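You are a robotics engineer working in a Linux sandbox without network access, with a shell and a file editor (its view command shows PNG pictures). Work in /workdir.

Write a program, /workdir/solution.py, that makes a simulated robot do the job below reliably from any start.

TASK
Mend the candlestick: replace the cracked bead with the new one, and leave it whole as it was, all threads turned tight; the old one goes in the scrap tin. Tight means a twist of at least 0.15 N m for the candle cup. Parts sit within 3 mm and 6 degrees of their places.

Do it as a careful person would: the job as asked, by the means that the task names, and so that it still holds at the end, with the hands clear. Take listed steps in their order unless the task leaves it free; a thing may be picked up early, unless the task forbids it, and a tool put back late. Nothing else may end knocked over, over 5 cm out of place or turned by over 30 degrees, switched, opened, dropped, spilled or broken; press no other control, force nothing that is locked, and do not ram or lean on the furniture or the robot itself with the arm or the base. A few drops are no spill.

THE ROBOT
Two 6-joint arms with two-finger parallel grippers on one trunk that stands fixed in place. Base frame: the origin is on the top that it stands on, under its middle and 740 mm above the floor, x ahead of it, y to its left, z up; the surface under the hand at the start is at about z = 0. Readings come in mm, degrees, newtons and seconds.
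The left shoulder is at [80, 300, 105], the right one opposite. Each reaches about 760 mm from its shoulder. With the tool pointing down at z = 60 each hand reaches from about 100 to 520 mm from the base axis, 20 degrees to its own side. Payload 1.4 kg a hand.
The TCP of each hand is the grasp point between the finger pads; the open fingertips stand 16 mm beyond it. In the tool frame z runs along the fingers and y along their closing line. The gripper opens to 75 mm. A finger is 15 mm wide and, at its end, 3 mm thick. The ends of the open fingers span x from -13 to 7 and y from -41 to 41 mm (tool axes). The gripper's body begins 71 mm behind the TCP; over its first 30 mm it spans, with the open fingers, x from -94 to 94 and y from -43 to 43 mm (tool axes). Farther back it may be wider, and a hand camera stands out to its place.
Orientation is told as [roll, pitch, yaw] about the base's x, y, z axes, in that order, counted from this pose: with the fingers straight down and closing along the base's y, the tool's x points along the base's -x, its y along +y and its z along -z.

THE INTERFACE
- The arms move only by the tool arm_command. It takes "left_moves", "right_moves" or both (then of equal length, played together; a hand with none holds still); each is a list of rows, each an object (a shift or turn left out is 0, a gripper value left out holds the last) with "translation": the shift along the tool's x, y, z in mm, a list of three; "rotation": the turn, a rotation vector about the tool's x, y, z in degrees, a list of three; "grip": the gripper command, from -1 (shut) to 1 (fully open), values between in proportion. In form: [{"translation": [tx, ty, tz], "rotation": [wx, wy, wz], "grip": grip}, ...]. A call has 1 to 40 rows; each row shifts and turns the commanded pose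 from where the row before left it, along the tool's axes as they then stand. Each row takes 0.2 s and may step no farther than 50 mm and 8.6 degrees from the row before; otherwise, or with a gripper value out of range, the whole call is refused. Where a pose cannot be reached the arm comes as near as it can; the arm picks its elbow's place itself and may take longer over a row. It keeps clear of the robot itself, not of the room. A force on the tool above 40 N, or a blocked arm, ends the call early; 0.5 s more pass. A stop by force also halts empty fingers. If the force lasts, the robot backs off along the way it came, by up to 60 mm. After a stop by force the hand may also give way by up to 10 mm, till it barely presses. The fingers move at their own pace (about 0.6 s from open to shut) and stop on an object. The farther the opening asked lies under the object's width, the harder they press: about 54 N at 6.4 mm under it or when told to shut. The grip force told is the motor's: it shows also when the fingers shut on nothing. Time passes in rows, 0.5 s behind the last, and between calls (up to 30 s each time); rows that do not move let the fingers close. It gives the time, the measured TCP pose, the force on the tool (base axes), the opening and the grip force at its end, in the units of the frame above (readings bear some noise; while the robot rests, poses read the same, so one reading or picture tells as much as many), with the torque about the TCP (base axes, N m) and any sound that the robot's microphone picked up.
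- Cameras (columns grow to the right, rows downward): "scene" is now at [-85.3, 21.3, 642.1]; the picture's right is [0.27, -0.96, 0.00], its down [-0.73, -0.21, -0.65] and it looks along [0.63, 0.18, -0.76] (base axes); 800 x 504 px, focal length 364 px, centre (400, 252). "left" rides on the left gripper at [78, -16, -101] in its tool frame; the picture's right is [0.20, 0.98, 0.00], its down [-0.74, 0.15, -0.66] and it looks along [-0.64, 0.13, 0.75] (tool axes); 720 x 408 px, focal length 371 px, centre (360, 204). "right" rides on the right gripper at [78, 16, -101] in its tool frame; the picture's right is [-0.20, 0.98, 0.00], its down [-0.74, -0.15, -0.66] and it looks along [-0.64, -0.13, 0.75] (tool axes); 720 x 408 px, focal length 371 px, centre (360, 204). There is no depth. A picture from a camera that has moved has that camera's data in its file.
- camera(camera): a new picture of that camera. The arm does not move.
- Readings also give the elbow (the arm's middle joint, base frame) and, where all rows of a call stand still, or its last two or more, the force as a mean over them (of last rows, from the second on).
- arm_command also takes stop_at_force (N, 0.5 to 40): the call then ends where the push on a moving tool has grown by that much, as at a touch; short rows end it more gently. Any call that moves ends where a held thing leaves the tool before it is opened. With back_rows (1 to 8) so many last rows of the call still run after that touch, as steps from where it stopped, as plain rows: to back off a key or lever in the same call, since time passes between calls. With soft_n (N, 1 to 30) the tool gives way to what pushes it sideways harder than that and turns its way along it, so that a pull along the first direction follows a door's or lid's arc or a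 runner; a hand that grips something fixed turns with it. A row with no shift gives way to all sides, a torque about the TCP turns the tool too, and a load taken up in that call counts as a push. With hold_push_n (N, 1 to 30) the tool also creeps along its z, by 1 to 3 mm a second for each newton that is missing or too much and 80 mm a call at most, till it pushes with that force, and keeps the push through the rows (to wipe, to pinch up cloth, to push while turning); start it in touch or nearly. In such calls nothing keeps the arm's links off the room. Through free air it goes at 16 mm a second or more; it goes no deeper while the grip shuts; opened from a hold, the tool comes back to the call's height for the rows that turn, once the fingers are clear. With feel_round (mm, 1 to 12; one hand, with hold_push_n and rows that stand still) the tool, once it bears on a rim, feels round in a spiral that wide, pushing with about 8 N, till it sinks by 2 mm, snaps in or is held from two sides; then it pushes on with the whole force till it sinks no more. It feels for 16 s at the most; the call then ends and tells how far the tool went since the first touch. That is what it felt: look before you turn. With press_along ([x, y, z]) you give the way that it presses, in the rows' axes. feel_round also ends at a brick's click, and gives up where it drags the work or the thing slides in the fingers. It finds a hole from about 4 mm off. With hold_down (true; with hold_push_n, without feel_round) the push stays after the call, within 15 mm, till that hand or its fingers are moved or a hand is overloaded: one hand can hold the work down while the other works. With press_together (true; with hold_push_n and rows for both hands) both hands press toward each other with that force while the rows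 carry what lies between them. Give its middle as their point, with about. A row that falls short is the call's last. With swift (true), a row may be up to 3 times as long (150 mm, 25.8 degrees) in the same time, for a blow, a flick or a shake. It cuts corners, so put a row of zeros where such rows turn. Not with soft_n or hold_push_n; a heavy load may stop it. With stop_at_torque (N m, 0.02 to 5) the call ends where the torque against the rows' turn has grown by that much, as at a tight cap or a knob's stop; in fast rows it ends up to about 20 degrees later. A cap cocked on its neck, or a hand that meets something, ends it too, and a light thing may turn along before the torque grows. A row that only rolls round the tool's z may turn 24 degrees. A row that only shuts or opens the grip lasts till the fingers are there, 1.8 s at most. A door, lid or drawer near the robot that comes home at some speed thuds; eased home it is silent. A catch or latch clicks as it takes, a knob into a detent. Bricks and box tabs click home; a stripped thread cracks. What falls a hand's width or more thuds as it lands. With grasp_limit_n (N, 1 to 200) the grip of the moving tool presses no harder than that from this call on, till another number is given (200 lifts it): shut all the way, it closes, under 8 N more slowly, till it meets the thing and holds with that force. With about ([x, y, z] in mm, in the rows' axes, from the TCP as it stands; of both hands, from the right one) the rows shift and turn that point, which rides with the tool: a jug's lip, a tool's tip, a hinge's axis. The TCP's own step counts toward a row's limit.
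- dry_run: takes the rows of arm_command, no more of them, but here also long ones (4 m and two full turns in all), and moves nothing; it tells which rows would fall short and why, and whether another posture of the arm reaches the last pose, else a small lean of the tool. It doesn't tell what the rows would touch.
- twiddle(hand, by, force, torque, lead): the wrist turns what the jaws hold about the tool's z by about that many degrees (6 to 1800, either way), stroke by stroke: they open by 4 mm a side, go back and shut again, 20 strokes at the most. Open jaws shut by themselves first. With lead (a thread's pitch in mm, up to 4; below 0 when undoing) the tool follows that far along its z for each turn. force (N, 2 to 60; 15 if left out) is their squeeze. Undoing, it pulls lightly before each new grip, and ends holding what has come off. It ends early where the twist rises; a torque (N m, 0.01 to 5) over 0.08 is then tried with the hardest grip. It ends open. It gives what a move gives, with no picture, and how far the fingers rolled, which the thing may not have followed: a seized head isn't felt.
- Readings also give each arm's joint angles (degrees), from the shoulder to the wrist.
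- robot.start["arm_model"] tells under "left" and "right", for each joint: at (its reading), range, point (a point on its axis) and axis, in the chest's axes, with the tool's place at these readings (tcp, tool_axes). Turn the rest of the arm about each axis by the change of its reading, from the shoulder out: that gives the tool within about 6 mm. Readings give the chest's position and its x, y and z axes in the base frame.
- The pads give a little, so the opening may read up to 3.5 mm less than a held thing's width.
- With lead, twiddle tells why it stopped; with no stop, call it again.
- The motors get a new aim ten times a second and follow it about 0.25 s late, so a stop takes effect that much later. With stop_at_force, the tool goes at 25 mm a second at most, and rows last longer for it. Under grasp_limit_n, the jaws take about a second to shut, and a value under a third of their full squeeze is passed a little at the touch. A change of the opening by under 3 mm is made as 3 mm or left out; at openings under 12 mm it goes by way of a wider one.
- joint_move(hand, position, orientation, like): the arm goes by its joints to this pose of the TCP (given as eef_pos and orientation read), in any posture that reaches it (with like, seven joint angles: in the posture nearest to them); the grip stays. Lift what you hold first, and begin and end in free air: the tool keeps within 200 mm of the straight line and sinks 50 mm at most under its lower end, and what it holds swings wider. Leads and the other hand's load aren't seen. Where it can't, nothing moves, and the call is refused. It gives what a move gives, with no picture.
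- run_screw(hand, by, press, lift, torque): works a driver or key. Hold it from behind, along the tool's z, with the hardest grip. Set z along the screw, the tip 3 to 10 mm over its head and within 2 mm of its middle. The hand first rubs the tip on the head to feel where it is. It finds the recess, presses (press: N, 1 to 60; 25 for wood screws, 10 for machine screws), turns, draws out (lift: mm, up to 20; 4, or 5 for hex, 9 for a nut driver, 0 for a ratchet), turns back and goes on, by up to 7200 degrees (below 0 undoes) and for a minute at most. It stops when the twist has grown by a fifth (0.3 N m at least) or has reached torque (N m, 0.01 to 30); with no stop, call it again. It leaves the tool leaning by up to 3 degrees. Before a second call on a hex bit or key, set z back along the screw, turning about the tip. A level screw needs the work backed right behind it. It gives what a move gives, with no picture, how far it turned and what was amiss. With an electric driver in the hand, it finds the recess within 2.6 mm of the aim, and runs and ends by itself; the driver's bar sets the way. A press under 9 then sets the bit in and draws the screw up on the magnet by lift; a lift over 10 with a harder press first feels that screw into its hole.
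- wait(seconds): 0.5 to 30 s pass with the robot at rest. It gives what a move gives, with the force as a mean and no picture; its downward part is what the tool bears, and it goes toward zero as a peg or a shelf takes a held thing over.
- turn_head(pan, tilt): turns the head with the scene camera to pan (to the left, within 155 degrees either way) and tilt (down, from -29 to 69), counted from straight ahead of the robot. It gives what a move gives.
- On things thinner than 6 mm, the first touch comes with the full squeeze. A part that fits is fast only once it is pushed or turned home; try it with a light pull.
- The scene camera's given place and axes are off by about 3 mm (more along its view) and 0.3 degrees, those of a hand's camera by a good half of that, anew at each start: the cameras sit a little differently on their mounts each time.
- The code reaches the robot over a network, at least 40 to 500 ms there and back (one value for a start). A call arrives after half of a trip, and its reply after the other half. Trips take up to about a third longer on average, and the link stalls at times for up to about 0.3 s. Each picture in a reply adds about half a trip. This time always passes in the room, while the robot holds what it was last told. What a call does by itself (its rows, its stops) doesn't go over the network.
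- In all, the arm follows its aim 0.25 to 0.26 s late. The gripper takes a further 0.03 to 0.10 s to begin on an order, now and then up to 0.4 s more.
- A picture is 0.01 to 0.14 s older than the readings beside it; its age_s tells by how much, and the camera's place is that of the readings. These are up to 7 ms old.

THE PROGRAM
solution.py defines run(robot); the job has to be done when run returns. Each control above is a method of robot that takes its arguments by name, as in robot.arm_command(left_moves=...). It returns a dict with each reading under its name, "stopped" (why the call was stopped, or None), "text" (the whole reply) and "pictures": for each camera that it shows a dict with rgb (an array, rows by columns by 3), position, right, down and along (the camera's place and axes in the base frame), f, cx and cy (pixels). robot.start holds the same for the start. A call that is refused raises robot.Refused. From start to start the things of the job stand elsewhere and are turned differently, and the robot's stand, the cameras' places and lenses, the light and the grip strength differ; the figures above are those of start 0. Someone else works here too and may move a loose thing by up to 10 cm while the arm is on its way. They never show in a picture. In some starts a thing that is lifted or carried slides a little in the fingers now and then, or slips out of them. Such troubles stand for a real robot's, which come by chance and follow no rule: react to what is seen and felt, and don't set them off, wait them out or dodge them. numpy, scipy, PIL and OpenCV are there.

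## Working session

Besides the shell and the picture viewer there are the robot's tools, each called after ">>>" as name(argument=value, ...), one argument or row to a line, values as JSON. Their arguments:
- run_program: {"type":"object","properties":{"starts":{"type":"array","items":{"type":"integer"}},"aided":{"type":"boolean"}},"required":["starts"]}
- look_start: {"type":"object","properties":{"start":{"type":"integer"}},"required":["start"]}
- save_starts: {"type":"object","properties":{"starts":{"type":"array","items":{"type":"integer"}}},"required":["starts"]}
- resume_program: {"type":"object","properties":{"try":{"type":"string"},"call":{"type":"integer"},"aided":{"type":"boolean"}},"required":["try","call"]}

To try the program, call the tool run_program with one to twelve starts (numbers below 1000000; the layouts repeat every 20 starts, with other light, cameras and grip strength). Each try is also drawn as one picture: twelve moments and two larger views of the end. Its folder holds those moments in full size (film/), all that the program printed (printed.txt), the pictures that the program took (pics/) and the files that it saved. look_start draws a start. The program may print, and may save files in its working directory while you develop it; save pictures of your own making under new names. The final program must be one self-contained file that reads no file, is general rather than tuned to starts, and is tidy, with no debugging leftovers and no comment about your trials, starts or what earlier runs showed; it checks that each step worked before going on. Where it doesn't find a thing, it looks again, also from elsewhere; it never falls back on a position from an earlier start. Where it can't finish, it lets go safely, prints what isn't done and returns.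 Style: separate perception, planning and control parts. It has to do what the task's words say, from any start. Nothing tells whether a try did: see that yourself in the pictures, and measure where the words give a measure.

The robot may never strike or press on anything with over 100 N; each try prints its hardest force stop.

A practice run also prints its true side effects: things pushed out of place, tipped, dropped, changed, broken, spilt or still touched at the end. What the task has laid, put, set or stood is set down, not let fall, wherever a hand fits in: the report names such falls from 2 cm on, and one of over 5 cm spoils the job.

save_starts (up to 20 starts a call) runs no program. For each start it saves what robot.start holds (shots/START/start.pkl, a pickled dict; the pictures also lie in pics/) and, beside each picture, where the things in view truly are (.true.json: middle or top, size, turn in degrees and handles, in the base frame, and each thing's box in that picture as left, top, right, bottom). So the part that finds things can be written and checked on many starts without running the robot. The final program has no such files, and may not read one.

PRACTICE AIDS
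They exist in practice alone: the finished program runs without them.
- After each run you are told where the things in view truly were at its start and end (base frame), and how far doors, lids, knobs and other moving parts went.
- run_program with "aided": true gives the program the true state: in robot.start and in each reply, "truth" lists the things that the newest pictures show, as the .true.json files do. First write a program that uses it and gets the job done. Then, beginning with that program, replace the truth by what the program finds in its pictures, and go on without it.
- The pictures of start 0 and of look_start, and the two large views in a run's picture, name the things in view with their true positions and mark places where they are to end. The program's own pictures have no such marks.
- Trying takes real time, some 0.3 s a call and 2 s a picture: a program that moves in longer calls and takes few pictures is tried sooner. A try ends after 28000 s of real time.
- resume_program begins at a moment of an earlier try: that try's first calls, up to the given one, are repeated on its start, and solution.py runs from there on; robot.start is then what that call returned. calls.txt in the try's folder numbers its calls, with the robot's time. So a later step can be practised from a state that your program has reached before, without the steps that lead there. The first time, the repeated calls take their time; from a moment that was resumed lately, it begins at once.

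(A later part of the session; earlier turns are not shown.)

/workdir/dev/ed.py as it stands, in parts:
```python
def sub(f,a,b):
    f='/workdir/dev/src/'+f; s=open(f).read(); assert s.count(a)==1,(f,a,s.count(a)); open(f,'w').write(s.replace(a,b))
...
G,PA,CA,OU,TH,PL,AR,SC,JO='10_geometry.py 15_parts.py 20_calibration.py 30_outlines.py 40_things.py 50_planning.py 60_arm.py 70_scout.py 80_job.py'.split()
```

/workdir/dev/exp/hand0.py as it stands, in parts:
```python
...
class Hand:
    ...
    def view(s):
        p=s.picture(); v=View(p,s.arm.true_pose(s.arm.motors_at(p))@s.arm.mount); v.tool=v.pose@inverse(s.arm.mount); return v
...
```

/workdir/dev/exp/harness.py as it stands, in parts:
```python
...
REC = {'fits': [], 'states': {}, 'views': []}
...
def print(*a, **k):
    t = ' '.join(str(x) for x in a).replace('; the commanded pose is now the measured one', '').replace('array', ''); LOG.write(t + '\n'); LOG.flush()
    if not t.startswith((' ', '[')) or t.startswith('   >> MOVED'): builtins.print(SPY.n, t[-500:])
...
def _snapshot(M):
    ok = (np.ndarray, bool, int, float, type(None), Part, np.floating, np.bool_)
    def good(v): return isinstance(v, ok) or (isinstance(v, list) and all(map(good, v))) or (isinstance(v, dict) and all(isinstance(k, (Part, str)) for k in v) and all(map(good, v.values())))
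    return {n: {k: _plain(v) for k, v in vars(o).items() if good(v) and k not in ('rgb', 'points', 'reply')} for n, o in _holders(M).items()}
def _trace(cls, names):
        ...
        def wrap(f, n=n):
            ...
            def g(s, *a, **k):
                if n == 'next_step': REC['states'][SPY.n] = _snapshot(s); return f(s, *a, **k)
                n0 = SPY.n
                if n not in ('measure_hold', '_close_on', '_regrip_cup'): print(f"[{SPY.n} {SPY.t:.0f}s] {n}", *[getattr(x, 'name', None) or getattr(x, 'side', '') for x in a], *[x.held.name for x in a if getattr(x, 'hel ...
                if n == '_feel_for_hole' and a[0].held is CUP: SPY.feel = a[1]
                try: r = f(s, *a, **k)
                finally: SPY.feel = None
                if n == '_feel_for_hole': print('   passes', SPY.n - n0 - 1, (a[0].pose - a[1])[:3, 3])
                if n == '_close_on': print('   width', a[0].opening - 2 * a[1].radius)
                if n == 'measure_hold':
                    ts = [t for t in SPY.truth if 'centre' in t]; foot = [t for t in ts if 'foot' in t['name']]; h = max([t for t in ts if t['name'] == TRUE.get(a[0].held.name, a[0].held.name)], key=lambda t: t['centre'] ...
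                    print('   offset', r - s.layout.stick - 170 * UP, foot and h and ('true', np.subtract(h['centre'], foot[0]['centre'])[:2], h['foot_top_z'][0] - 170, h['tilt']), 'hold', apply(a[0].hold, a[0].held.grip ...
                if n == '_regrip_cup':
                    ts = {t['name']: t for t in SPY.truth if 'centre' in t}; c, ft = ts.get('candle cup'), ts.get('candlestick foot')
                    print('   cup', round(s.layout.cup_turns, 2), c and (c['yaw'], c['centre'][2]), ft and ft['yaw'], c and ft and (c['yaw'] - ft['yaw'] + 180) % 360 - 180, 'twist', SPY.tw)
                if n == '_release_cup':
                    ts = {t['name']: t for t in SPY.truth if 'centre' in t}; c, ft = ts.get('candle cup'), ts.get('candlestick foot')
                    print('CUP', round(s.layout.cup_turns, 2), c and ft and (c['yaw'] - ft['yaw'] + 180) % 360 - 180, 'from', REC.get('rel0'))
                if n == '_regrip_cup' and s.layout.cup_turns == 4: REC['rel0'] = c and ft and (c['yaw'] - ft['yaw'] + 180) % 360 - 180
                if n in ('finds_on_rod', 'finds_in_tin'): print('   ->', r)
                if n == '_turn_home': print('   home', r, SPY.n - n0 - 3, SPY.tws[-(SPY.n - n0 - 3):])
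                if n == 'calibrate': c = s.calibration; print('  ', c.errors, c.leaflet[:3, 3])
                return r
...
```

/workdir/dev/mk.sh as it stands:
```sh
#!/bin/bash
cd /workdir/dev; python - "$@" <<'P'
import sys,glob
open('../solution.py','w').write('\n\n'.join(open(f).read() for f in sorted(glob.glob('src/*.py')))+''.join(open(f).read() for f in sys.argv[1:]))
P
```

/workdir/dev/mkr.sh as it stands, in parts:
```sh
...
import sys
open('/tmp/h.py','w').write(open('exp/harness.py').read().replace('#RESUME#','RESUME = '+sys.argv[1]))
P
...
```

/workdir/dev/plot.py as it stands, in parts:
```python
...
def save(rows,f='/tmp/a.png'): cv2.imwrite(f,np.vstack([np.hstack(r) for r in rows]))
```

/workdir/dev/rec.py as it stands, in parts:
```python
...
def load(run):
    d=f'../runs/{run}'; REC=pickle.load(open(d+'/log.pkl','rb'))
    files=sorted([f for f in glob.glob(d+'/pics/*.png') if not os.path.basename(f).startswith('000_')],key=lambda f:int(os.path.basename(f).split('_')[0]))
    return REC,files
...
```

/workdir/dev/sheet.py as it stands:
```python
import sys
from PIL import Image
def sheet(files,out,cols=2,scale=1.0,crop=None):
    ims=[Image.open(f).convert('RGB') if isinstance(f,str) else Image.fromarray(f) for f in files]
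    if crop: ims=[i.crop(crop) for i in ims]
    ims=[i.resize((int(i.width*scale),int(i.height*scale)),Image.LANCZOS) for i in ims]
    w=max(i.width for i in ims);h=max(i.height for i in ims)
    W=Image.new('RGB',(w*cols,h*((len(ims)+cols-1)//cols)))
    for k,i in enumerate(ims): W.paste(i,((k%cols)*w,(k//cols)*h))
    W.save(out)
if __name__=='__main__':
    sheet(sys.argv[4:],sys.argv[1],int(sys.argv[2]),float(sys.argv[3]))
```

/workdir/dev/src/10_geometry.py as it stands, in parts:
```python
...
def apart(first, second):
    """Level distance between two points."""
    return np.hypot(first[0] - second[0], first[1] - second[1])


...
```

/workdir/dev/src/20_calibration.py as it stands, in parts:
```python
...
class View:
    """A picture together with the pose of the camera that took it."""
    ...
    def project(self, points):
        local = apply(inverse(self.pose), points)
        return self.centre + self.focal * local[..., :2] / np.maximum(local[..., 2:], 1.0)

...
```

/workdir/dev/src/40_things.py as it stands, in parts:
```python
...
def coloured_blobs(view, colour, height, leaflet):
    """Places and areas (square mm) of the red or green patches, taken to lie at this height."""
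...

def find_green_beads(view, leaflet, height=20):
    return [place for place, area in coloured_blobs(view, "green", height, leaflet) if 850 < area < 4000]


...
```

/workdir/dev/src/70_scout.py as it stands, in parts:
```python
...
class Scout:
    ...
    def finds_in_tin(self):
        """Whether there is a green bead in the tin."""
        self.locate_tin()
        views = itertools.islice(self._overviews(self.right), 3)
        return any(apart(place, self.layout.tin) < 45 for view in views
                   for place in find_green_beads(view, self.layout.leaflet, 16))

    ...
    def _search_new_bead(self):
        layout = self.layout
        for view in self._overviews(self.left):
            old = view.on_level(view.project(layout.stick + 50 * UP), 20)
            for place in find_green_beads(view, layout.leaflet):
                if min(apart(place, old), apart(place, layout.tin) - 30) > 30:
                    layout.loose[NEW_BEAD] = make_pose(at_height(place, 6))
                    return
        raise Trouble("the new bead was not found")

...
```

>>> run_program(
  starts=[24,30,29,23,28,31],
  aided=true,
)

```text
start 24: the program ran to its end; ended at 0 s after 0 calls; force stops 0; side effects: none; picture: runs/039_start24/film.png
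truly, at the start (base frame, mm): candlestick foot middle [243.0, 39.0, 85.0], turned -68.0 degrees; new bead middle [297.0, 199.0, 22.0], turned -73.0 degrees; silver collar middle [243.0, 39.0, 70.0], turned -68.0 degrees; silver baluster middle [243.0, 39.0, 96.0], turned -68.0 degrees; silver collar middle [243.0, 39.0, 122.0], turned -68.0 degrees; drip pan middle [243.0, 39.0, 155.0], turned -68.0 degrees; candle cup middle [243.0, 39.0, 180.0], turned -68.0 degrees; cracked bead middle [243.0, 39.0, 50.0], turned -68.0 degrees; stick tin top [316.0, -184.0, 4.0], turned -67.0 degrees; black bead pad middle [297.0, 199.0, 4.0], turned -73.0 degrees; scrap tin middle [316.0, -184.0, 14.0], turned -67.0 degrees; candlestick leaflet middle [587.0, 88.0, 133.0], turned -91.0 degrees
truly, at the end (base frame, mm): candlestick foot middle [243.0, 39.0, 85.0], turned -68.0 degrees; new bead middle [297.0, 199.0, 22.0], turned -73.0 degrees; silver collar middle [243.0, 39.0, 70.0], turned -68.0 degrees; silver baluster middle [243.0, 39.0, 96.0], turned -68.0 degrees; silver collar middle [243.0, 39.0, 122.0], turned -68.0 degrees; drip pan middle [243.0, 39.0, 155.0], turned -68.0 degrees; candle cup middle [243.0, 39.0, 180.0], turned -68.0 degrees; cracked bead middle [243.0, 39.0, 50.0], turned -68.0 degrees; stick tin top [316.0, -184.0, 4.0], turned -67.0 degrees; black bead pad middle [297.0, 199.0, 4.0], turned -73.0 degrees; scrap tin middle [316.0, -184.0, 14.0], turned -67.0 degrees; candlestick leaflet middle [587.0, 88.0, 133.0], turned -91.0 degrees
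0                                                                                                         ~~~~~~~~^^^
  File "solution.py", line 2033, in _holders
    return dict(M=M, S=M.scout, lay=M.layout, T=M.layout.tabletop, L=M.left, R=M.right, KL=M.left.model, KR=M.right.model, scene=c.scene, C=c)
                                                                                                                                 ^^^^^^^
AttributeError: 'NoneType' object has no attribute 'scene'

0 END 0 0 0 cpu 0

start 30: the program ran to its end; ended at 0 s after 0 calls; force stops 0; side effects: none; picture: runs/039_start30/film.png
truly, at the start (base frame, mm): candlestick foot middle [179.0, 68.0, 85.0], turned -118.0 degrees; new bead middle [237.0, 334.0, 22.0], turned -88.0 degrees; silver collar middle [179.0, 68.0, 70.0], turned -118.0 degrees; silver baluster middle [179.0, 68.0, 96.0], turned -118.0 degrees; silver collar middle [179.0, 68.0, 122.0], turned -118.0 degrees; drip pan middle [179.0, 68.0, 155.0], turned -118.0 degrees; candle cup middle [179.0, 68.0, 180.0], turned -118.0 degrees; cracked bead middle [179.0, 68.0, 50.0], turned -118.0 degrees; stick tin top [263.0, -135.0, 4.0], turned -59.0 degrees; black bead pad middle [237.0, 334.0, 4.0], turned -88.0 degrees; scrap tin middle [263.0, -135.0, 14.0], turned -59.0 degrees; candlestick leaflet middle [522.0, 2.0, 133.0], turned -80.0 degrees
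truly, at the end (base frame, mm): candlestick foot middle [179.0, 68.0, 85.0], turned -118.0 degrees; new bead middle [237.0, 334.0, 22.0], turned -88.0 degrees; silver collar middle [179.0, 68.0, 70.0], turned -118.0 degrees; silver baluster middle [179.0, 68.0, 96.0], turned -118.0 degrees; silver collar middle [179.0, 68.0, 122.0], turned -118.0 degrees; drip pan middle [179.0, 68.0, 155.0], turned -118.0 degrees; candle cup middle [179.0, 68.0, 180.0], turned -118.0 degrees; cracked bead middle [179.0, 68.0, 50.0], turned -118.0 degrees; stick tin top [263.0, -135.0, 4.0], turned -59.0 degrees; black bead pad middle [237.0, 334.0, 4.0], turned -88.0 degrees; scrap tin middle [263.0, -135.0, 14.0], turned -59.0 degrees; candlestick leaflet middle [522.0, 2.0, 133.0], turned -80.0 degrees
0                                                                                                         ~~~~~~~~^^^
  File "solution.py", line 2033, in _holders
    return dict(M=M, S=M.scout, lay=M.layout, T=M.layout.tabletop, L=M.left, R=M.right, KL=M.left.model, KR=M.right.model, scene=c.scene, C=c)
                                                                                                                                 ^^^^^^^
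AttributeError: 'NoneType' object has no attribute 'scene'

0 END 0 0 0 cpu 0

start 29: the program ran to its end; ended at 0 s after 0 calls; force stops 0; side effects: none; picture: runs/039_start29/film.png
truly, at the start (base frame, mm): candlestick foot middle [168.0, 94.0, 85.0], turned -119.0 degrees; new bead middle [294.0, 138.0, 22.0], turned -79.0 degrees; silver collar middle [168.0, 94.0, 70.0], turned -119.0 degrees; silver baluster middle [168.0, 94.0, 96.0], turned -119.0 degrees; silver collar middle [168.0, 94.0, 122.0], turned -119.0 degrees; drip pan middle [168.0, 94.0, 155.0], turned -119.0 degrees; candle cup middle [168.0, 94.0, 180.0], turned -119.0 degrees; cracked bead middle [168.0, 94.0, 50.0], turned -119.0 degrees; stick tin top [332.0, -237.0, 4.0], turned -96.0 degrees; scrap tin middle [332.0, -237.0, 14.0], turned -96.0 degrees; black bead pad middle [294.0, 138.0, 4.0], turned -79.0 degrees; candlestick leaflet middle [564.0, -68.0, 133.0], turned -75.0 degrees
truly, at the end (base frame, mm): candlestick foot middle [168.0, 94.0, 85.0], turned -119.0 degrees; new bead middle [294.0, 138.0, 22.0], turned -79.0 degrees; silver collar middle [168.0, 94.0, 70.0], turned -119.0 degrees; silver baluster middle [168.0, 94.0, 96.0], turned -119.0 degrees; silver collar middle [168.0, 94.0, 122.0], turned -119.0 degrees; drip pan middle [168.0, 94.0, 155.0], turned -119.0 degrees; candle cup middle [168.0, 94.0, 180.0], turned -119.0 degrees; cracked bead middle [168.0, 94.0, 50.0], turned -119.0 degrees; stick tin top [332.0, -237.0, 4.0], turned -96.0 degrees; scrap tin middle [332.0, -237.0, 14.0], turned -96.0 degrees; black bead pad middle [294.0, 138.0, 4.0], turned -79.0 degrees; candlestick leaflet middle [564.0, -68.0, 133.0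], turned -75.0 degrees
0                                                                                                         ~~~~~~~~^^^
  File "solution.py", line 2033, in _holders
    return dict(M=M, S=M.scout, lay=M.layout, T=M.layout.tabletop, L=M.left, R=M.right, KL=M.left.model, KR=M.right.model, scene=c.scene, C=c)
                                                                                                                                 ^^^^^^^
AttributeError: 'NoneType' object has no attribute 'scene'

0 END 0 0 0 cpu 0

start 23: the program ran to its end; ended at 0 s after 0 calls; force stops 0; side effects: none; picture: runs/039_start23/film.png
truly, at the start (base frame, mm): candlestick foot middle [127.0, 107.0, 85.0], turned -104.0 degrees; silver collar middle [127.0, 107.0, 70.0], turned -104.0 degrees; silver baluster middle [127.0, 107.0, 96.0], turned -104.0 degrees; silver collar middle [127.0, 107.0, 122.0], turned -104.0 degrees; drip pan middle [127.0, 107.0, 155.0], turned -104.0 degrees; candle cup middle [127.0, 107.0, 180.0], turned -104.0 degrees; cracked bead middle [127.0, 107.0, 50.0], turned -104.0 degrees; stick tin top [204.0, -48.0, 4.0], turned -117.0 degrees; candlestick leaflet middle [470.0, 174.0, 133.0], turned -104.0 degrees; black bead pad middle [199.0, 367.0, 4.0], turned -92.0 degrees; scrap tin middle [204.0, -48.0, 14.0], turned -117.0 degrees
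truly, at the end (base frame, mm): candlestick foot middle [127.0, 107.0, 85.0], turned -104.0 degrees; silver collar middle [127.0, 107.0, 70.0], turned -104.0 degrees; silver baluster middle [127.0, 107.0, 96.0], turned -104.0 degrees; silver collar middle [127.0, 107.0, 122.0], turned -104.0 degrees; drip pan middle [127.0, 107.0, 155.0], turned -104.0 degrees; candle cup middle [127.0, 107.0, 180.0], turned -104.0 degrees; cracked bead middle [127.0, 107.0, 50.0], turned -104.0 degrees; stick tin top [204.0, -48.0, 4.0], turned -117.0 degrees; candlestick leaflet middle [470.0, 174.0, 133.0], turned -104.0 degrees; black bead pad middle [199.0, 367.0, 4.0], turned -92.0 degrees; scrap tin middle [204.0, -48.0, 14.0], turned -117.0 degrees
0                                                                                                         ~~~~~~~~^^^
  File "solution.py", line 2033, in _holders
    return dict(M=M, S=M.scout, lay=M.layout, T=M.layout.tabletop, L=M.left, R=M.right, KL=M.left.model, KR=M.right.model, scene=c.scene, C=c)
                                                                                                                                 ^^^^^^^
AttributeError: 'NoneType' object has no attribute 'scene'

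0 END 0 0 0 cpu 0

start 28: the program ran to its end; ended at 0 s after 0 calls; force stops 0; side effects: none; picture: runs/039_start28/film.png
truly, at the start (base frame, mm): candlestick foot middle [206.0, 147.0, 85.0], turned -117.0 degrees; new bead middle [332.0, 226.0, 22.0], turned -84.0 degrees; silver collar middle [206.0, 147.0, 70.0], turned -117.0 degrees; silver baluster middle [206.0, 147.0, 96.0], turned -117.0 degrees; silver collar middle [206.0, 147.0, 122.0], turned -117.0 degrees; drip pan middle [206.0, 147.0, 155.0], turned -117.0 degrees; candle cup middle [206.0, 147.0, 180.0], turned -117.0 degrees; cracked bead middle [206.0, 147.0, 50.0], turned -117.0 degrees; stick tin top [313.0, -186.0, 4.0], turned -104.0 degrees; black bead pad middle [332.0, 226.0, 4.0], turned -84.0 degrees; scrap tin middle [313.0, -186.0, 14.0], turned -104.0 degrees; candlestick leaflet middle [603.0, 23.0, 133.0], turned -89.0 degrees
truly, at the end (base frame, mm): candlestick foot middle [206.0, 147.0, 85.0], turned -117.0 degrees; new bead middle [332.0, 226.0, 22.0], turned -84.0 degrees; silver collar middle [206.0, 147.0, 70.0], turned -117.0 degrees; silver baluster middle [206.0, 147.0, 96.0], turned -117.0 degrees; silver collar middle [206.0, 147.0, 122.0], turned -117.0 degrees; drip pan middle [206.0, 147.0, 155.0], turned -117.0 degrees; candle cup middle [206.0, 147.0, 180.0], turned -117.0 degrees; cracked bead middle [206.0, 147.0, 50.0], turned -117.0 degrees; stick tin top [313.0, -186.0, 4.0], turned -104.0 degrees; black bead pad middle [332.0, 226.0, 4.0], turned -84.0 degrees; scrap tin middle [313.0, -186.0, 14.0], turned -104.0 degrees; candlestick leaflet middle [603.0, 23.0, 133.0], turned -89.0 degrees
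0                                                                                                         ~~~~~~~~^^^
  File "solution.py", line 2033, in _holders
    return dict(M=M, S=M.scout, lay=M.layout, T=M.layout.tabletop, L=M.left, R=M.right, KL=M.left.model, KR=M.right.model, scene=c.scene, C=c)
                                                                                                                                 ^^^^^^^
AttributeError: 'NoneType' object has no attribute 'scene'

0 END 0 0 0 cpu 0

start 31: the program ran to its end; ended at 0 s after 0 calls; force stops 0; side effects: none; picture: runs/039_start31/film.png
truly, at the start (base frame, mm): candlestick foot middle [202.0, 73.0, 85.0], turned -68.0 degrees; new bead middle [275.0, 310.0, 22.0], turned -90.0 degrees; silver collar middle [202.0, 73.0, 70.0], turned -68.0 degrees; silver baluster middle [202.0, 73.0, 96.0], turned -68.0 degrees; silver collar middle [202.0, 73.0, 122.0], turned -68.0 degrees; drip pan middle [202.0, 73.0, 155.0], turned -68.0 degrees; candle cup middle [202.0, 73.0, 180.0], turned -68.0 degrees; cracked bead middle [202.0, 73.0, 50.0], turned -68.0 degrees; stick tin top [323.0, -113.0, 4.0], turned -98.0 degrees; black bead pad middle [275.0, 310.0, 4.0], turned -90.0 degrees; candlestick leaflet middle [534.0, 188.0, 133.0], turned -81.0 degrees; scrap tin middle [323.0, -113.0, 14.0], turned -98.0 degrees
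truly, at the end (base frame, mm): candlestick foot middle [202.0, 73.0, 85.0], turned -68.0 degrees; new bead middle [275.0, 310.0, 22.0], turned -90.0 degrees; silver collar middle [202.0, 73.0, 70.0], turned -68.0 degrees; silver baluster middle [202.0, 73.0, 96.0], turned -68.0 degrees; silver collar middle [202.0, 73.0, 122.0], turned -68.0 degrees; drip pan middle [202.0, 73.0, 155.0], turned -68.0 degrees; candle cup middle [202.0, 73.0, 180.0], turned -68.0 degrees; cracked bead middle [202.0, 73.0, 50.0], turned -68.0 degrees; stick tin top [323.0, -113.0, 4.0], turned -98.0 degrees; black bead pad middle [275.0, 310.0, 4.0], turned -90.0 degrees; candlestick leaflet middle [534.0, 188.0, 133.0], turned -81.0 degrees; scrap tin middle [323.0, -113.0, 14.0], turned -98.0 degrees
0                                                                                                         ~~~~~~~~^^^
  File "solution.py", line 2033, in _holders
    return dict(M=M, S=M.scout, lay=M.layout, T=M.layout.tabletop, L=M.left, R=M.right, KL=M.left.model, KR=M.right.model, scene=c.scene, C=c)
                                                                                                                                 ^^^^^^^
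AttributeError: 'NoneType' object has no attribute 'scene'

0 END 0 0 0 cpu 0
```

```bash
cd /workdir/dev; python - <<'P'
s=open('exp/harness.py').read()
s=s.replace("if n == 'next_step': REC['states'][SPY.n] = _snapshot(s); return f(s, *a, **k)","""if n == 'next_step':
                    if s.calibrated: REC['states'][SPY.n] = _snapshot(s)
                    return f(s, *a, **k)""")
open('exp/harness.py','w').write(s)
P
./mk.sh exp/harness.py; python -c "import ast;ast.parse(open('../solution.py').read())"
```

```text
(no output)
```

>>> run_program(
  starts=[24,30],
  aided=true,
)

```text
start 24: the program ran to its end; ended at 954 s after 413 calls; force stops 0; side effects: none; picture: runs/040_start24/film.png
truly, at the start (base frame, mm): candlestick foot middle [243.0, 39.0, 85.0], turned -68.0 degrees; new bead middle [297.0, 199.0, 22.0], turned -73.0 degrees; silver collar middle [243.0, 39.0, 70.0], turned -68.0 degrees; silver baluster middle [243.0, 39.0, 96.0], turned -68.0 degrees; silver collar middle [243.0, 39.0, 122.0], turned -68.0 degrees; drip pan middle [243.0, 39.0, 155.0], turned -68.0 degrees; candle cup middle [243.0, 39.0, 180.0], turned -68.0 degrees; cracked bead middle [243.0, 39.0, 50.0], turned -68.0 degrees; stick tin top [316.0, -184.0, 4.0], turned -67.0 degrees; black bead pad middle [297.0, 199.0, 4.0], turned -73.0 degrees; scrap tin middle [316.0, -184.0, 14.0], turned -67.0 degrees; candlestick leaflet middle [587.0, 88.0, 133.0], turned -91.0 degrees
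truly, at the end (base frame, mm): candlestick foot middle [242.0, 40.0, 85.0], turned -67.0 degrees; new bead middle [297.0, 199.0, 22.0], turned -73.0 degrees; silver collar middle [450.0, 461.0, 6.0], turned 8.0 degrees; silver baluster middle [324.0, 473.0, 20.0], turned 24.0 degrees; silver collar middle [473.0, 379.0, 6.0], turned -1.0 degrees; jasper bead middle [387.0, 413.0, 10.0], turned 8.0 degrees; drip pan middle [407.0, 312.0, 7.0], turned -8.0 degrees; candle cup middle [433.0, 3.0, 19.0], turned -51.0 degrees; cracked bead middle [313.0, -187.0, 20.0], turned -116.0 degrees; stick tin top [316.0, -184.0, 4.0], turned -67.0 degrees; black bead pad middle [297.0, 199.0, 4.0], turned -73.0 degrees; scrap tin middle [316.0, -184.0, 14.0], turned -67.0 degrees
318 Trouble: the cracked bead was not found.
341 Trouble: the hands have no room at the cracked bead.
347 Trouble: the hands have no room at the cracked bead.
353 Trouble: the hands have no room at the cracked bead.
359 Trouble: the hands have no room at the cracked bead.
365 Trouble: the hands have no room at the cracked bead.
371 Trouble: the hands have no room at the cracked bead.
377 Trouble: the hands have no room at the cracked bead.
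383 Trouble: the hands have no room at the cracked bead.
389 Trouble: the hands have no room at the cracked bead.
395 Trouble: the hands have no room at the cracked bead.
401 Trouble: the hands have no room at the cracked bead.
407 Trouble: the hands have no room at the cracked bead.
413 Trouble: the hands have no room at the cracked bead.
413 Not done: the new bead is not on the rod; the lower collar is not on the rod; the baluster is not on the rod; the upper collar is not on the rod; the red bead is not on the rod; the drip pan is not on the rod; the candle cup is not on the rod; the cracked bead is not in the scrap tin; the candle cup has not been turned tight.
413 END 413 953.5 138 cpu 74

start 30: the program ran to its end; ended at 1570 s after 708 calls; force stops 0; side effects: none; picture: runs/040_start30/film.png
truly, at the start (base frame, mm): candlestick foot middle [179.0, 68.0, 85.0], turned -118.0 degrees; new bead middle [237.0, 334.0, 22.0], turned -88.0 degrees; silver collar middle [179.0, 68.0, 70.0], turned -118.0 degrees; silver baluster middle [179.0, 68.0, 96.0], turned -118.0 degrees; silver collar middle [179.0, 68.0, 122.0], turned -118.0 degrees; drip pan middle [179.0, 68.0, 155.0], turned -118.0 degrees; candle cup middle [179.0, 68.0, 180.0], turned -118.0 degrees; cracked bead middle [179.0, 68.0, 50.0], turned -118.0 degrees; stick tin top [263.0, -135.0, 4.0], turned -59.0 degrees; black bead pad middle [237.0, 334.0, 4.0], turned -88.0 degrees; scrap tin middle [263.0, -135.0, 14.0], turned -59.0 degrees; candlestick leaflet middle [522.0, 2.0, 133.0], turned -80.0 degrees
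truly, at the end (base frame, mm): candlestick foot middle [177.0, 66.0, 85.0], turned -118.0 degrees; new bead middle [237.0, 334.0, 22.0], turned -88.0 degrees; silver collar middle [448.0, 439.0, 6.0], turned -63.0 degrees; silver baluster middle [368.0, 265.0, 20.0], turned -76.0 degrees; silver collar middle [273.0, 542.0, 6.0], turned -21.0 degrees; jasper bead middle [346.0, 47.0, 10.0], turned -95.0 degrees; drip pan middle [472.0, 333.0, 7.0], turned -44.0 degrees; candle cup middle [338.0, 160.0, 19.0], turned -81.0 degrees; cracked bead middle [253.0, -138.0, 18.0], turned 167.0 degrees; stick tin top [263.0, -135.0, 4.0], turned -59.0 degrees; black bead pad middle [237.0, 334.0, 4.0], turned -88.0 degrees; scrap tin middle [263.0, -135.0, 14.0], turned -59.0 degrees
367 Trouble: the cracked bead was not found.
477 Trouble: the cracked bead was not found.
579 Trouble: the cracked bead was not found.
648 Trouble: the hands have no room at the cracked bead.
654 Trouble: the hands have no room at the cracked bead.
660 Trouble: the hands have no room at the cracked bead.
666 Trouble: the hands have no room at the cracked bead.
672 Trouble: the hands have no room at the cracked bead.
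678 Trouble: the hands have no room at the cracked bead.
684 Trouble: the hands have no room at the cracked bead.
690 Trouble: the hands have no room at the cracked bead.
696 Trouble: the hands have no room at the cracked bead.
702 Trouble: the hands have no room at the cracked bead.
708 Trouble: the hands have no room at the cracked bead.
708 Not done: the new bead is not on the rod; the lower collar is not on the rod; the baluster is not on the rod; the upper collar is not on the rod; the red bead is not on the rod; the drip pan is not on the rod; the candle cup is not on the rod; the cracked bead is not in the scrap tin; the candle cup has not been turned tight.
708 END 708 1569.5 285 cpu 124
```

```bash
cd /workdir/dev; cat rec.py lib.py py; grep -n -A14 "put_in_tin" ../runs/040_start24/log.txt | cut -c1-200 | head -50; ls ../runs/040_start24/pics | sed -n '55,90p' | tr '\n' ' '; grep -n -A14 "put_in_tin" ../runs/040_start30/log.txt | cut -c1-200 | head -30
```

```text
from lib import *
from sheet import sheet
from PIL import Image
def load(run):
    d=f'../runs/{run}'; REC=pickle.load(open(d+'/log.pkl','rb'))
    files=sorted([f for f in glob.glob(d+'/pics/*.png') if not os.path.basename(f).startswith('000_')],key=lambda f:int(os.path.basename(f).split('_')[0]))
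    return REC,files
def edges_of(files,v):
    n,pose,f,c,mask,truth=v; rgb=np.array(Image.open(files[n-1]).convert('RGB'))
    view=View(dict(rgb=rgb,f=f,cx=c[0]+.5,cy=c[1]+.5),pose); view.truth=truth; view.n=n
    return Edges(view,np.unpackbits(mask)[:rgb.shape[0]*rgb.shape[1]].reshape(rgb.shape[:2])>0)
def overlay(e,shapes,crop=None,zoom=1):
    im=e.view.rgb.copy(); im[e.hidden]=(im[e.hidden]*0.8+[0,0,40]).astype(np.uint8)
    im=cv2.resize(im,None,fx=zoom,fy=zoom,interpolation=cv2.INTER_CUBIC)
    for prof,P,col in shapes:
        pts,_=outline(prof,apply(inverse(P),e.view.origin),2.0)
        for p in (e.view.project(apply(P,pts))+.5)*zoom-.5:
            if np.abs(p).max()<5000: cv2.circle(im,tuple(int(round(x)) for x in p),0 if zoom<2 else 1,col,-1)
    if crop:
        c,w,h=crop; x,y=(e.view.project(c)*zoom).astype(int); im=cv2.copyMakeBorder(im,999,999,999,999,cv2.BORDER_CONSTANT)[y+999-h*zoom//2:y+999+h*zoom//2,x+999-w*zoom//2:x+999+w*zoom//2].copy()
    cv2.putText(im,str(e.view.n),(3,14),0,.5,(255,255,0)); return im
import glob,os
_d=os.path.dirname(os.path.abspath(__file__))
exec(compile(''.join(open(f).read() for f in sorted(glob.glob(_d+'/src/*.py'))),'solution_src','exec'))
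import pickle,time,sys
np.set_printoptions(suppress=True,linewidth=200,precision=2)
#!/bin/bash
cd /workdir/dev; PYTHONPATH=.:$PYTHONPATH python "$@"
62:[233 528s] put_in_tin right cracked bead
63-[243 551s] finds_in_tin
64-   -> False
65-[247 551s] find cracked bead
66-[247 551s] finds_in_tin
67-   -> False
68-[251 551s] finds_on_rod cracked bead
69-   locate_stick #[55, 56] 0.38 at [227.2  40.3  -0.2] d [-4.8 -0.5 -0.2] | candlestick foot err [-14.8   0.3  -0.2] t0 y-67.0
70-   -> False
71-[255 564s] find_on_table cracked bead
72-   locate_part #[58] 0.17 at [  -8.1 -350.8   10.9] d [ 1.9 -0.8 10.9] | cracked bead err [-321.1 -163.8    4.9] t39 y-116.0
73-   locate_part #[59] 0.13 at [-44.8 230.9  -2.5] d [ 5.2  5.9 -2.5] | candle cup err [-477.8  227.9   -7.5] t0 y-51.0
74-   locate_part #[60] 0.16 at [-55.9 230.4   1.7] d [-5.9  5.4  1.7] | candle cup err [-488.9  227.4   -3.3] t0 y-51.0
75-   locate_part #[62] 0.08 at [ 44.5 653.9  -3.4] d [-0.5 -6.1 -3.4] | silver baluster err [-279.5  180.9   -9.4] t0 y24.0
76-   locate_part #[63] 0.09 at [ 29.6 659.1  -4. ] d [-15.4  -0.9  -4. ] | silver baluster err [-294.4  186.1  -10. ] t0 y24.0
066_left.json 066_left.png 068_left.json 068_left.png 069_scene.json 069_scene.png 073_right.json 073_right.png 082_left.json 082_left.png 171_left.json 171_left.png 175_left.json 175_left.png 190_left.json 190_left.png 192_left.json 192_left.png 205_left.json 205_left.png 207_left.json 207_left.png 223_left.json 223_left.png 225_left.json 225_left.png 240_left.json 240_left.png 242_left.json 242_left.png 258_left.json 258_left.png 262_left.json 262_left.png 264_left.json 264_left.png 61:[231 522s] put_in_tin right cracked bead
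62-[241 547s] finds_in_tin
63-   -> False
64-[246 550s] find cracked bead
65-[246 550s] finds_in_tin
66-   -> False
67-[252 556s] finds_on_rod cracked bead
68-   locate_stick #[55, 56] 0.42 at [163.3  66.3   3.8] d [-1.2 -3.8  3.8] | candlestick foot err [-13.7   0.3   3.8] t0 y-118.0
69-   -> False
70-[256 567s] find_on_table cracked bead
71-   locate_part #[58] 0.11 at [  -7.2 -253.5   -6.3] d [-2.2 -8.5 -6.3] | cracked bead err [-260.2 -115.5  -10.3] t0 y167.0
72-   locate_part #[59] 0.03 at [-35.6 147.2  -2.3] d [  9.4 -12.8  -2.3] | new bead err [-272.6 -186.8  -10.3] t0 y-88.0
73-   locate_part #[60] 0.03 at [-60.3 163.5  -5.5] d [-15.3   3.5  -5.5] | new bead err [-297.3 -170.5  -13.5] t0 y-88.0
74-   locate_part #[62] 0.18 at [ 638.5 -473.7   -9.8] d [-6.5 -8.7 -9.8] | cracked bead err [ 385.5 -335.7  -13.8] t0 y167.0
75-   locate_part #[63] 0.08 at [ 634.4 -475.7    2.7] d [-10.6 -10.7   2.7] | candlestick leaflet err [ 112.4 -477.7 -116.3] t0 y-80.0
```

```bash
cd /workdir/dev; sed -n 1,66p ../runs/040_start24/log.txt | cut -c1-220; ls ../runs/040_start24/pics | grep png | tr '\n' ' '
```

```text
[0 0s] mend
[0 0s] calibrate
   {'left': ([ 0.2,  0.8,  0.1,  6.1,  0. ,  0.6, 11.7,  0.8,  0.9, -0.1, -0.1, -0.2, -0.1, -0.1, -0. ]), 'right': ([ -0. ,   0.1,  -0.3,  -1.6,   0.2,   2.1, -17.4,  -0.7,   4.8,   0.1,  -0.3,  -0. ,   0.2,   0. ,  -0. 
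[48 76s] survey
[48 76s] _search_stick
[50 76s] _search_new_bead
   locate_stick #[25, 26] 0.25 at [227.9  39.6   4.9] d [-5.1  1.6  4.9] | candlestick foot err [-15.1   0.6   4.9] t0 y-68.0
[56 108s] unscrew_cup
[56 108s] _hold_foot 
   confirm_stick #[28] 0.37 at [233.5  41.6  -4.2] d [ 5.6  1.9 -4.2] | candlestick foot err [-9.5  2.6 -4.2] t0 y-68.0
   confirm_stick #[29] 0.38 at [230.7  41.8  -1.6] d [ 2.8  2.1 -1.6] | candlestick foot err [-12.3   1.8  -1.6] t0 y-68.0
   cup 0.0 (-68.0, 180.0) -68.0 0.0 twist 0
   cup 0.28 (32.0, 180.0) -68.0 100.0 twist -0.04
   cup 0.56 (130.0, 180.0) -67.0 -163.0 twist -0.04
   cup 0.83 (-133.0, 181.0) -67.0 -66.0 twist -0.01
   >> foot 85 [243.0, 39.0, 85.0] [243.0, 41.0, 85.0] 0
   cup 1.11 (-32.0, 181.0) -67.0 35.0 twist -0.03
   cup 1.39 (67.0, 181.0) -67.0 134.0 twist -0.03
   cup 1.67 (166.0, 181.0) -67.0 -127.0 twist -0.07
   cup 1.94 (-93.0, 182.0) -67.0 -26.0 twist -0.05
   cup 2.22 (6.0, 182.0) -67.0 73.0 twist -0.07
   cup 2.5 (105.0, 182.0) -67.0 172.0 twist -0.03
   cup 2.78 (-154.0, 183.0) -67.0 -87.0 twist -0.06
   cup 3.06 (-55.0, 183.0) -67.0 12.0 twist -0.09
   cup 3.33 (43.0, 183.0) -67.0 110.0 twist -0.02
   cup 3.61 (143.0, 183.0) -67.0 -150.0 twist -0.03
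   cup 3.89 (-117.0, 184.0) -67.0 -50.0 twist -0.07
   width -1.6000000000000014
[134 304s] park left candle cup
   confirm_part #[30] 0.34 at [416.9   2.   -6.1] d [ 0.6  0.9 -6.1] | candle cup err [-16.1  -1.   -6.4] t0 y-51.0
[141 318s] take_from_rod
   confirm_stick #[31] 0.32 at [231.   42.   -2.4] d [ 0.3  0.2 -0.8] | candlestick foot err [-12.    0.   -2.4] t0 y-67.0
   width -1.7999999999999972
[151 337s] park left drip pan
   confirm_part #[32] 0.60 at [389.9 310.9  -5.5] d [ 0.1 -0.6 -5.5] | drip pan err [-17.1  -1.1  -5.8] t0 y-8.0
[158 351s] take_from_rod
   confirm_stick #[33] 0.35 at [230.9  41.9  -1.8] d [-0.1 -0.1  0.6] | candlestick foot err [-12.1  -0.1  -1.8] t0 y-67.0
   width -0.8000000000000007
[165 366s] park left red bead
   confirm_part #[34] 0.55 at [370.9 411.1  -4.8] d [ 0.8 -1.8 -4.8] | jasper bead err [-16.1  -1.9  -4.8] t0 y8.0
[171 380s] take_from_rod
   confirm_stick #[35] 0.34 at [231.6  42.5  -1.2] d [0.7 0.5 0.5] | candlestick foot err [-11.4   0.5  -1.2] t0 y-67.0
   width -1.6999999999999993
[182 400s] park left upper collar
   confirm_part #[36] 0.52 at [457.8 376.3  -8.2] d [ 0.3 -1.  -8.2] | silver collar err [-15.2  -2.7  -8.2] t0 y-1.0
[188 414s] take_from_rod
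   confirm_stick #[37] 0.38 at [230.6  41.7  -2.1] d [-1.  -0.8 -0.9] | candlestick foot err [-12.4  -0.3  -2.1] t0 y-67.0
   width -2.0
[197 435s] park left baluster
   confirm_part #[38] 0.35 at [307.9 469.5  -2.5] d [ 2.2 -2.6 -2.5] | silver baluster err [-16.1  -3.5  -2.5] t0 y24.0
[203 448s] take_from_rod
   confirm_stick #[39] 0.37 at [230.4  41.6  -1.6] d [-0.2 -0.2  0.5] | candlestick foot err [-12.6  -0.4  -1.6] t0 y-67.0
   width -1.6000000000000014
   >> foot 214 [243.0, 41.0, 85.0] [243.0, 43.0, 85.0] 0
[214 472s] park left lower collar
   confirm_part #[40] 0.48 at [433.1 457.7  -6.9] d [ 0.3 -0.6 -6.9] | silver collar err [-16.9  -3.3  -6.9] t0 y8.0
[220 486s] take_from_rod
   locate_stick #[41, 42] 0.38 at [228.4  43.    0.8] d [-2.   1.5  0.8] | candlestick foot err [-14.6   0.    0.8] t0 y-67.0
   confirm_stick #[43] 0.34 at [232.   40.8   0.1] d [ 3.6 -2.2 -0.8] | candlestick foot err [-11.   -2.2   0.1] t0 y-67.0
   width -1.2999999999999972
   >> foot 233 [243.0, 43.0, 85.0] [242.0, 40.0, 85.0] 0
[233 528s] put_in_tin right cracked bead
[243 551s] finds_in_tin
   -> False
[247 551s] find cracked bead
[247 551s] finds_in_tin
000_left.png 000_right.png 000_scene.png 007_scene.png 009_left.png 012_left.png 014_left.png 017_left.png 019_left.png 022_left.png 024_left.png 027_left.png 029_left.png 032_left.png 036_right.png 039_right.png 041_right.png 043_right.png 046_right.png 048_right.png 051_right.png 053_right.png 055_right.png 058_right.png 061_scene.png 062_scene.png 063_scene.png 066_left.png 068_left.png 069_scene.png 073_right.png 082_left.png 171_left.png 175_left.png 190_left.png 192_left.png 205_left.png 207_left.png 223_left.png 225_left.png 240_left.png 242_left.png 258_left.png 262_left.png 264_left.png 267_right.png 274_scene.png 276_scene.png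 278_right.png 284_scene.png 285_scene.png 286_scene.png 287_scene.png 288_scene.png 289_scene.png 290_scene.png 291_scene.png 293_left.png 295_left.png 296_scene.png 297_scene.png 300_left.png 303_left.png 305_scene.png 307_left.png 309_left.png 313_left.png 315_left.png 317_left.png 319_left.png 320_scene.png 322_left.png 324_left.png 326_left.png 327_scene.png 329_left.png 331_left.png 333_left.png 335_left.png 337_left.png 339_left.png 341_left.png 342_scene.png 344_left.png 346_left.png 348_left.png 350_left.png 351_scene.png 353_scene.png 355_left.png 357_left.png 358_scene.png 361_left.png 363_left.png 364_scene.png 365_scene.png 367_scene.png 368_scene.png 370_left.png 372_left.png 373_scene.png 376_left.png 378_left.png 379_scene.png 380_scene.png 383_left.png 385_left.png 386_scene.png 389_left.png 391_left.png 392_scene.png 395_left.png 397_left.png 398_scene.png 401_left.png 403_left.png 404_scene.png 407_left.png 409_left.png 410_scene.png 413_left.png 415_left.png 416_scene.png 419_left.png 421_left.png 422_scene.png 425_left.png 427_left.png 428_scene.png 431_left.png 433_left.png 434_scene.png 437_left.png 439_left.png 440_scene.png 443_left.png 445_left.png 446_scene.png 449_left.png 451_left.png 452_scene.png 
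```

```bash
cd /workdir/dev; cat > /tmp/e.py <<'P'
from rec import *
ims=[]
for run in ('040_start24','040_start30'):
    REC,files=load(run)
    for v in REC['views']:
        n=v[0]
        if 46<=n<=52 and v[2]:
            rgb=np.array(Image.open(files[n-1]).convert('RGB')); view=View(dict(rgb=rgb,f=v[2],cx=v[3][0]+.5,cy=v[3][1]+.5),v[1])
            tin=[t for t in v[5] if t['name']=='scrap tin']
            if not tin: continue
            st=REC['states'][max(k for k in REC['states'] if k<240)]
            print(run,n,files[n-1][-14:],[(p,round(a)) for p,a in coloured_blobs(view,'green',16,st['lay']['leaflet'])], tin[0]['centre'])
            x,y=view.project(np.array(tin[0]['centre'])-(12,0,0)).astype(int)
            im=cv2.copyMakeBorder(rgb,200,200,200,200,cv2.BORDER_CONSTANT)[y+140:y+260,x+140:x+260]
            if n in(46,47,50): ims.append(cv2.resize(im,None,fx=3,fy=3,interpolation=cv2.INTER_CUBIC))
Image.fromarray(np.vstack([np.hstack(ims[:3]),np.hstack(ims[3:6])])).save('/tmp/a.png')
P
./py /tmp/e.py
```

```text
040_start24 46 /278_right.png [(array([ 347.26, -193.95,    0.  ]), 4026)] [316.0, -184.0, 14.0]
040_start24 47 /284_scene.png [(array([285.79, 197.9 ,   0.  ]), 1366), (array([ 301.02, -188.57,    0.  ]), 690)] [316.0, -184.0, 14.0]
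040_start24 48 /285_scene.png [(array([285.53, 198.23,   0.  ]), 1365), (array([ 301.16, -188.49,    0.  ]), 706)] [316.0, -184.0, 14.0]
040_start24 49 /286_scene.png [(array([285.55, 197.96,   0.  ]), 1346), (array([ 301.02, -188.39,    0.  ]), 703)] [316.0, -184.0, 14.0]
040_start24 50 /287_scene.png [(array([285.7 , 197.59,   0.  ]), 1376), (array([ 301.16, -188.49,    0.  ]), 706)] [316.0, -184.0, 14.0]
040_start24 51 /288_scene.png [(array([285.66, 197.83,   0.  ]), 1354), (array([ 301.16, -188.49,    0.  ]), 706)] [316.0, -184.0, 14.0]
040_start24 52 /289_scene.png [(array([285.71, 197.84,   0.  ]), 1360), (array([ 301.06, -188.43,    0.  ]), 701)] [316.0, -184.0, 14.0]
040_start30 46 /274_right.png [(array([ 304.7, -145.3,    0. ]), 4707)] [263.0, -135.0, 14.0]
040_start30 47 /280_scene.png [(array([228.41, 335.91,   0.  ]), 1329), (array([ 240.79, -140.81,    0.  ]), 785)] [263.0, -135.0, 14.0]
040_start30 48 /281_scene.png [(array([228.46, 336.23,   0.  ]), 1327), (array([ 240.74, -140.77,    0.  ]), 785)] [263.0, -135.0, 14.0]
040_start30 49 /282_scene.png [(array([228.28, 336.17,   0.  ]), 1324), (array([ 240.74, -140.77,    0.  ]), 785)] [263.0, -135.0, 14.0]
040_start30 50 /284_right.png [] [263.0, -135.0, 14.0]
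040_start30 51 /285_scene.png [(array([228.49, 336.15,   0.  ]), 1332), (array([ 240.71, -140.78,    0.  ]), 789)] [263.0, -135.0, 14.0]
040_start30 52 /286_scene.png [(array([228.49, 336.15,   0.  ]), 1332), (array([ 240.67, -140.77,    0.  ]), 791)] [263.0, -135.0, 14.0]
```

View /tmp/a.png

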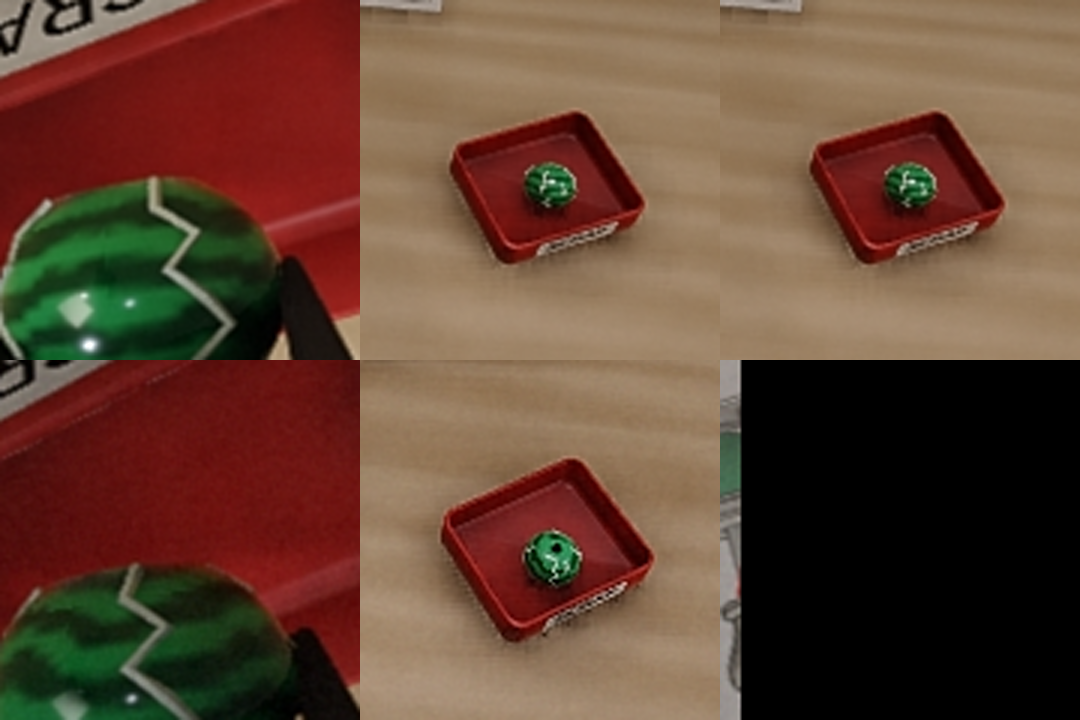

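```bash
cd /workdir/dev; cat ed.py; cat > /tmp/e.py <<'P'
from ed import *
sub(TH,'''def find_green_beads(view, leaflet, height=20):
    return [place for place, area in coloured_blobs(view, "green", height, leaflet) if 850 < area < 4000]''','''def find_green_beads(view, leaflet, least_area=350):
    """Places of the green beads; the cracked one shows less green than the new one."""
    return [place for place, area in coloured_blobs(view, "green", 18, leaflet) if least_area < area < 4000]''')
sub(SC,'find_green_beads(view, self.layout.leaflet, 16))','find_green_beads(view, self.layout.leaflet))')
sub(SC,'''            for place in find_green_beads(view, layout.leaflet):
                if min(apart(place, old)''','''            for place in find_green_beads(view, layout.leaflet, 850):
                if min(apart(place, old)''')
P
./py /tmp/e.py; ./mk.sh exp/harness.py
```

```text
def sub(f,a,b):
    f='/workdir/dev/src/'+f; s=open(f).read(); assert s.count(a)==1,(f,a,s.count(a)); open(f,'w').write(s.replace(a,b))
def between(f,a,b,new):
    f='/workdir/dev/src/'+f; s=open(f).read(); i=s.index(a); j=s.index(b,i) if b else len(s); open(f,'w').write(s[:i]+new+s[j:])
G,PA,CA,OU,TH,PL,AR,SC,JO='10_geometry.py 15_parts.py 20_calibration.py 30_outlines.py 40_things.py 50_planning.py 60_arm.py 70_scout.py 80_job.py'.split()
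```

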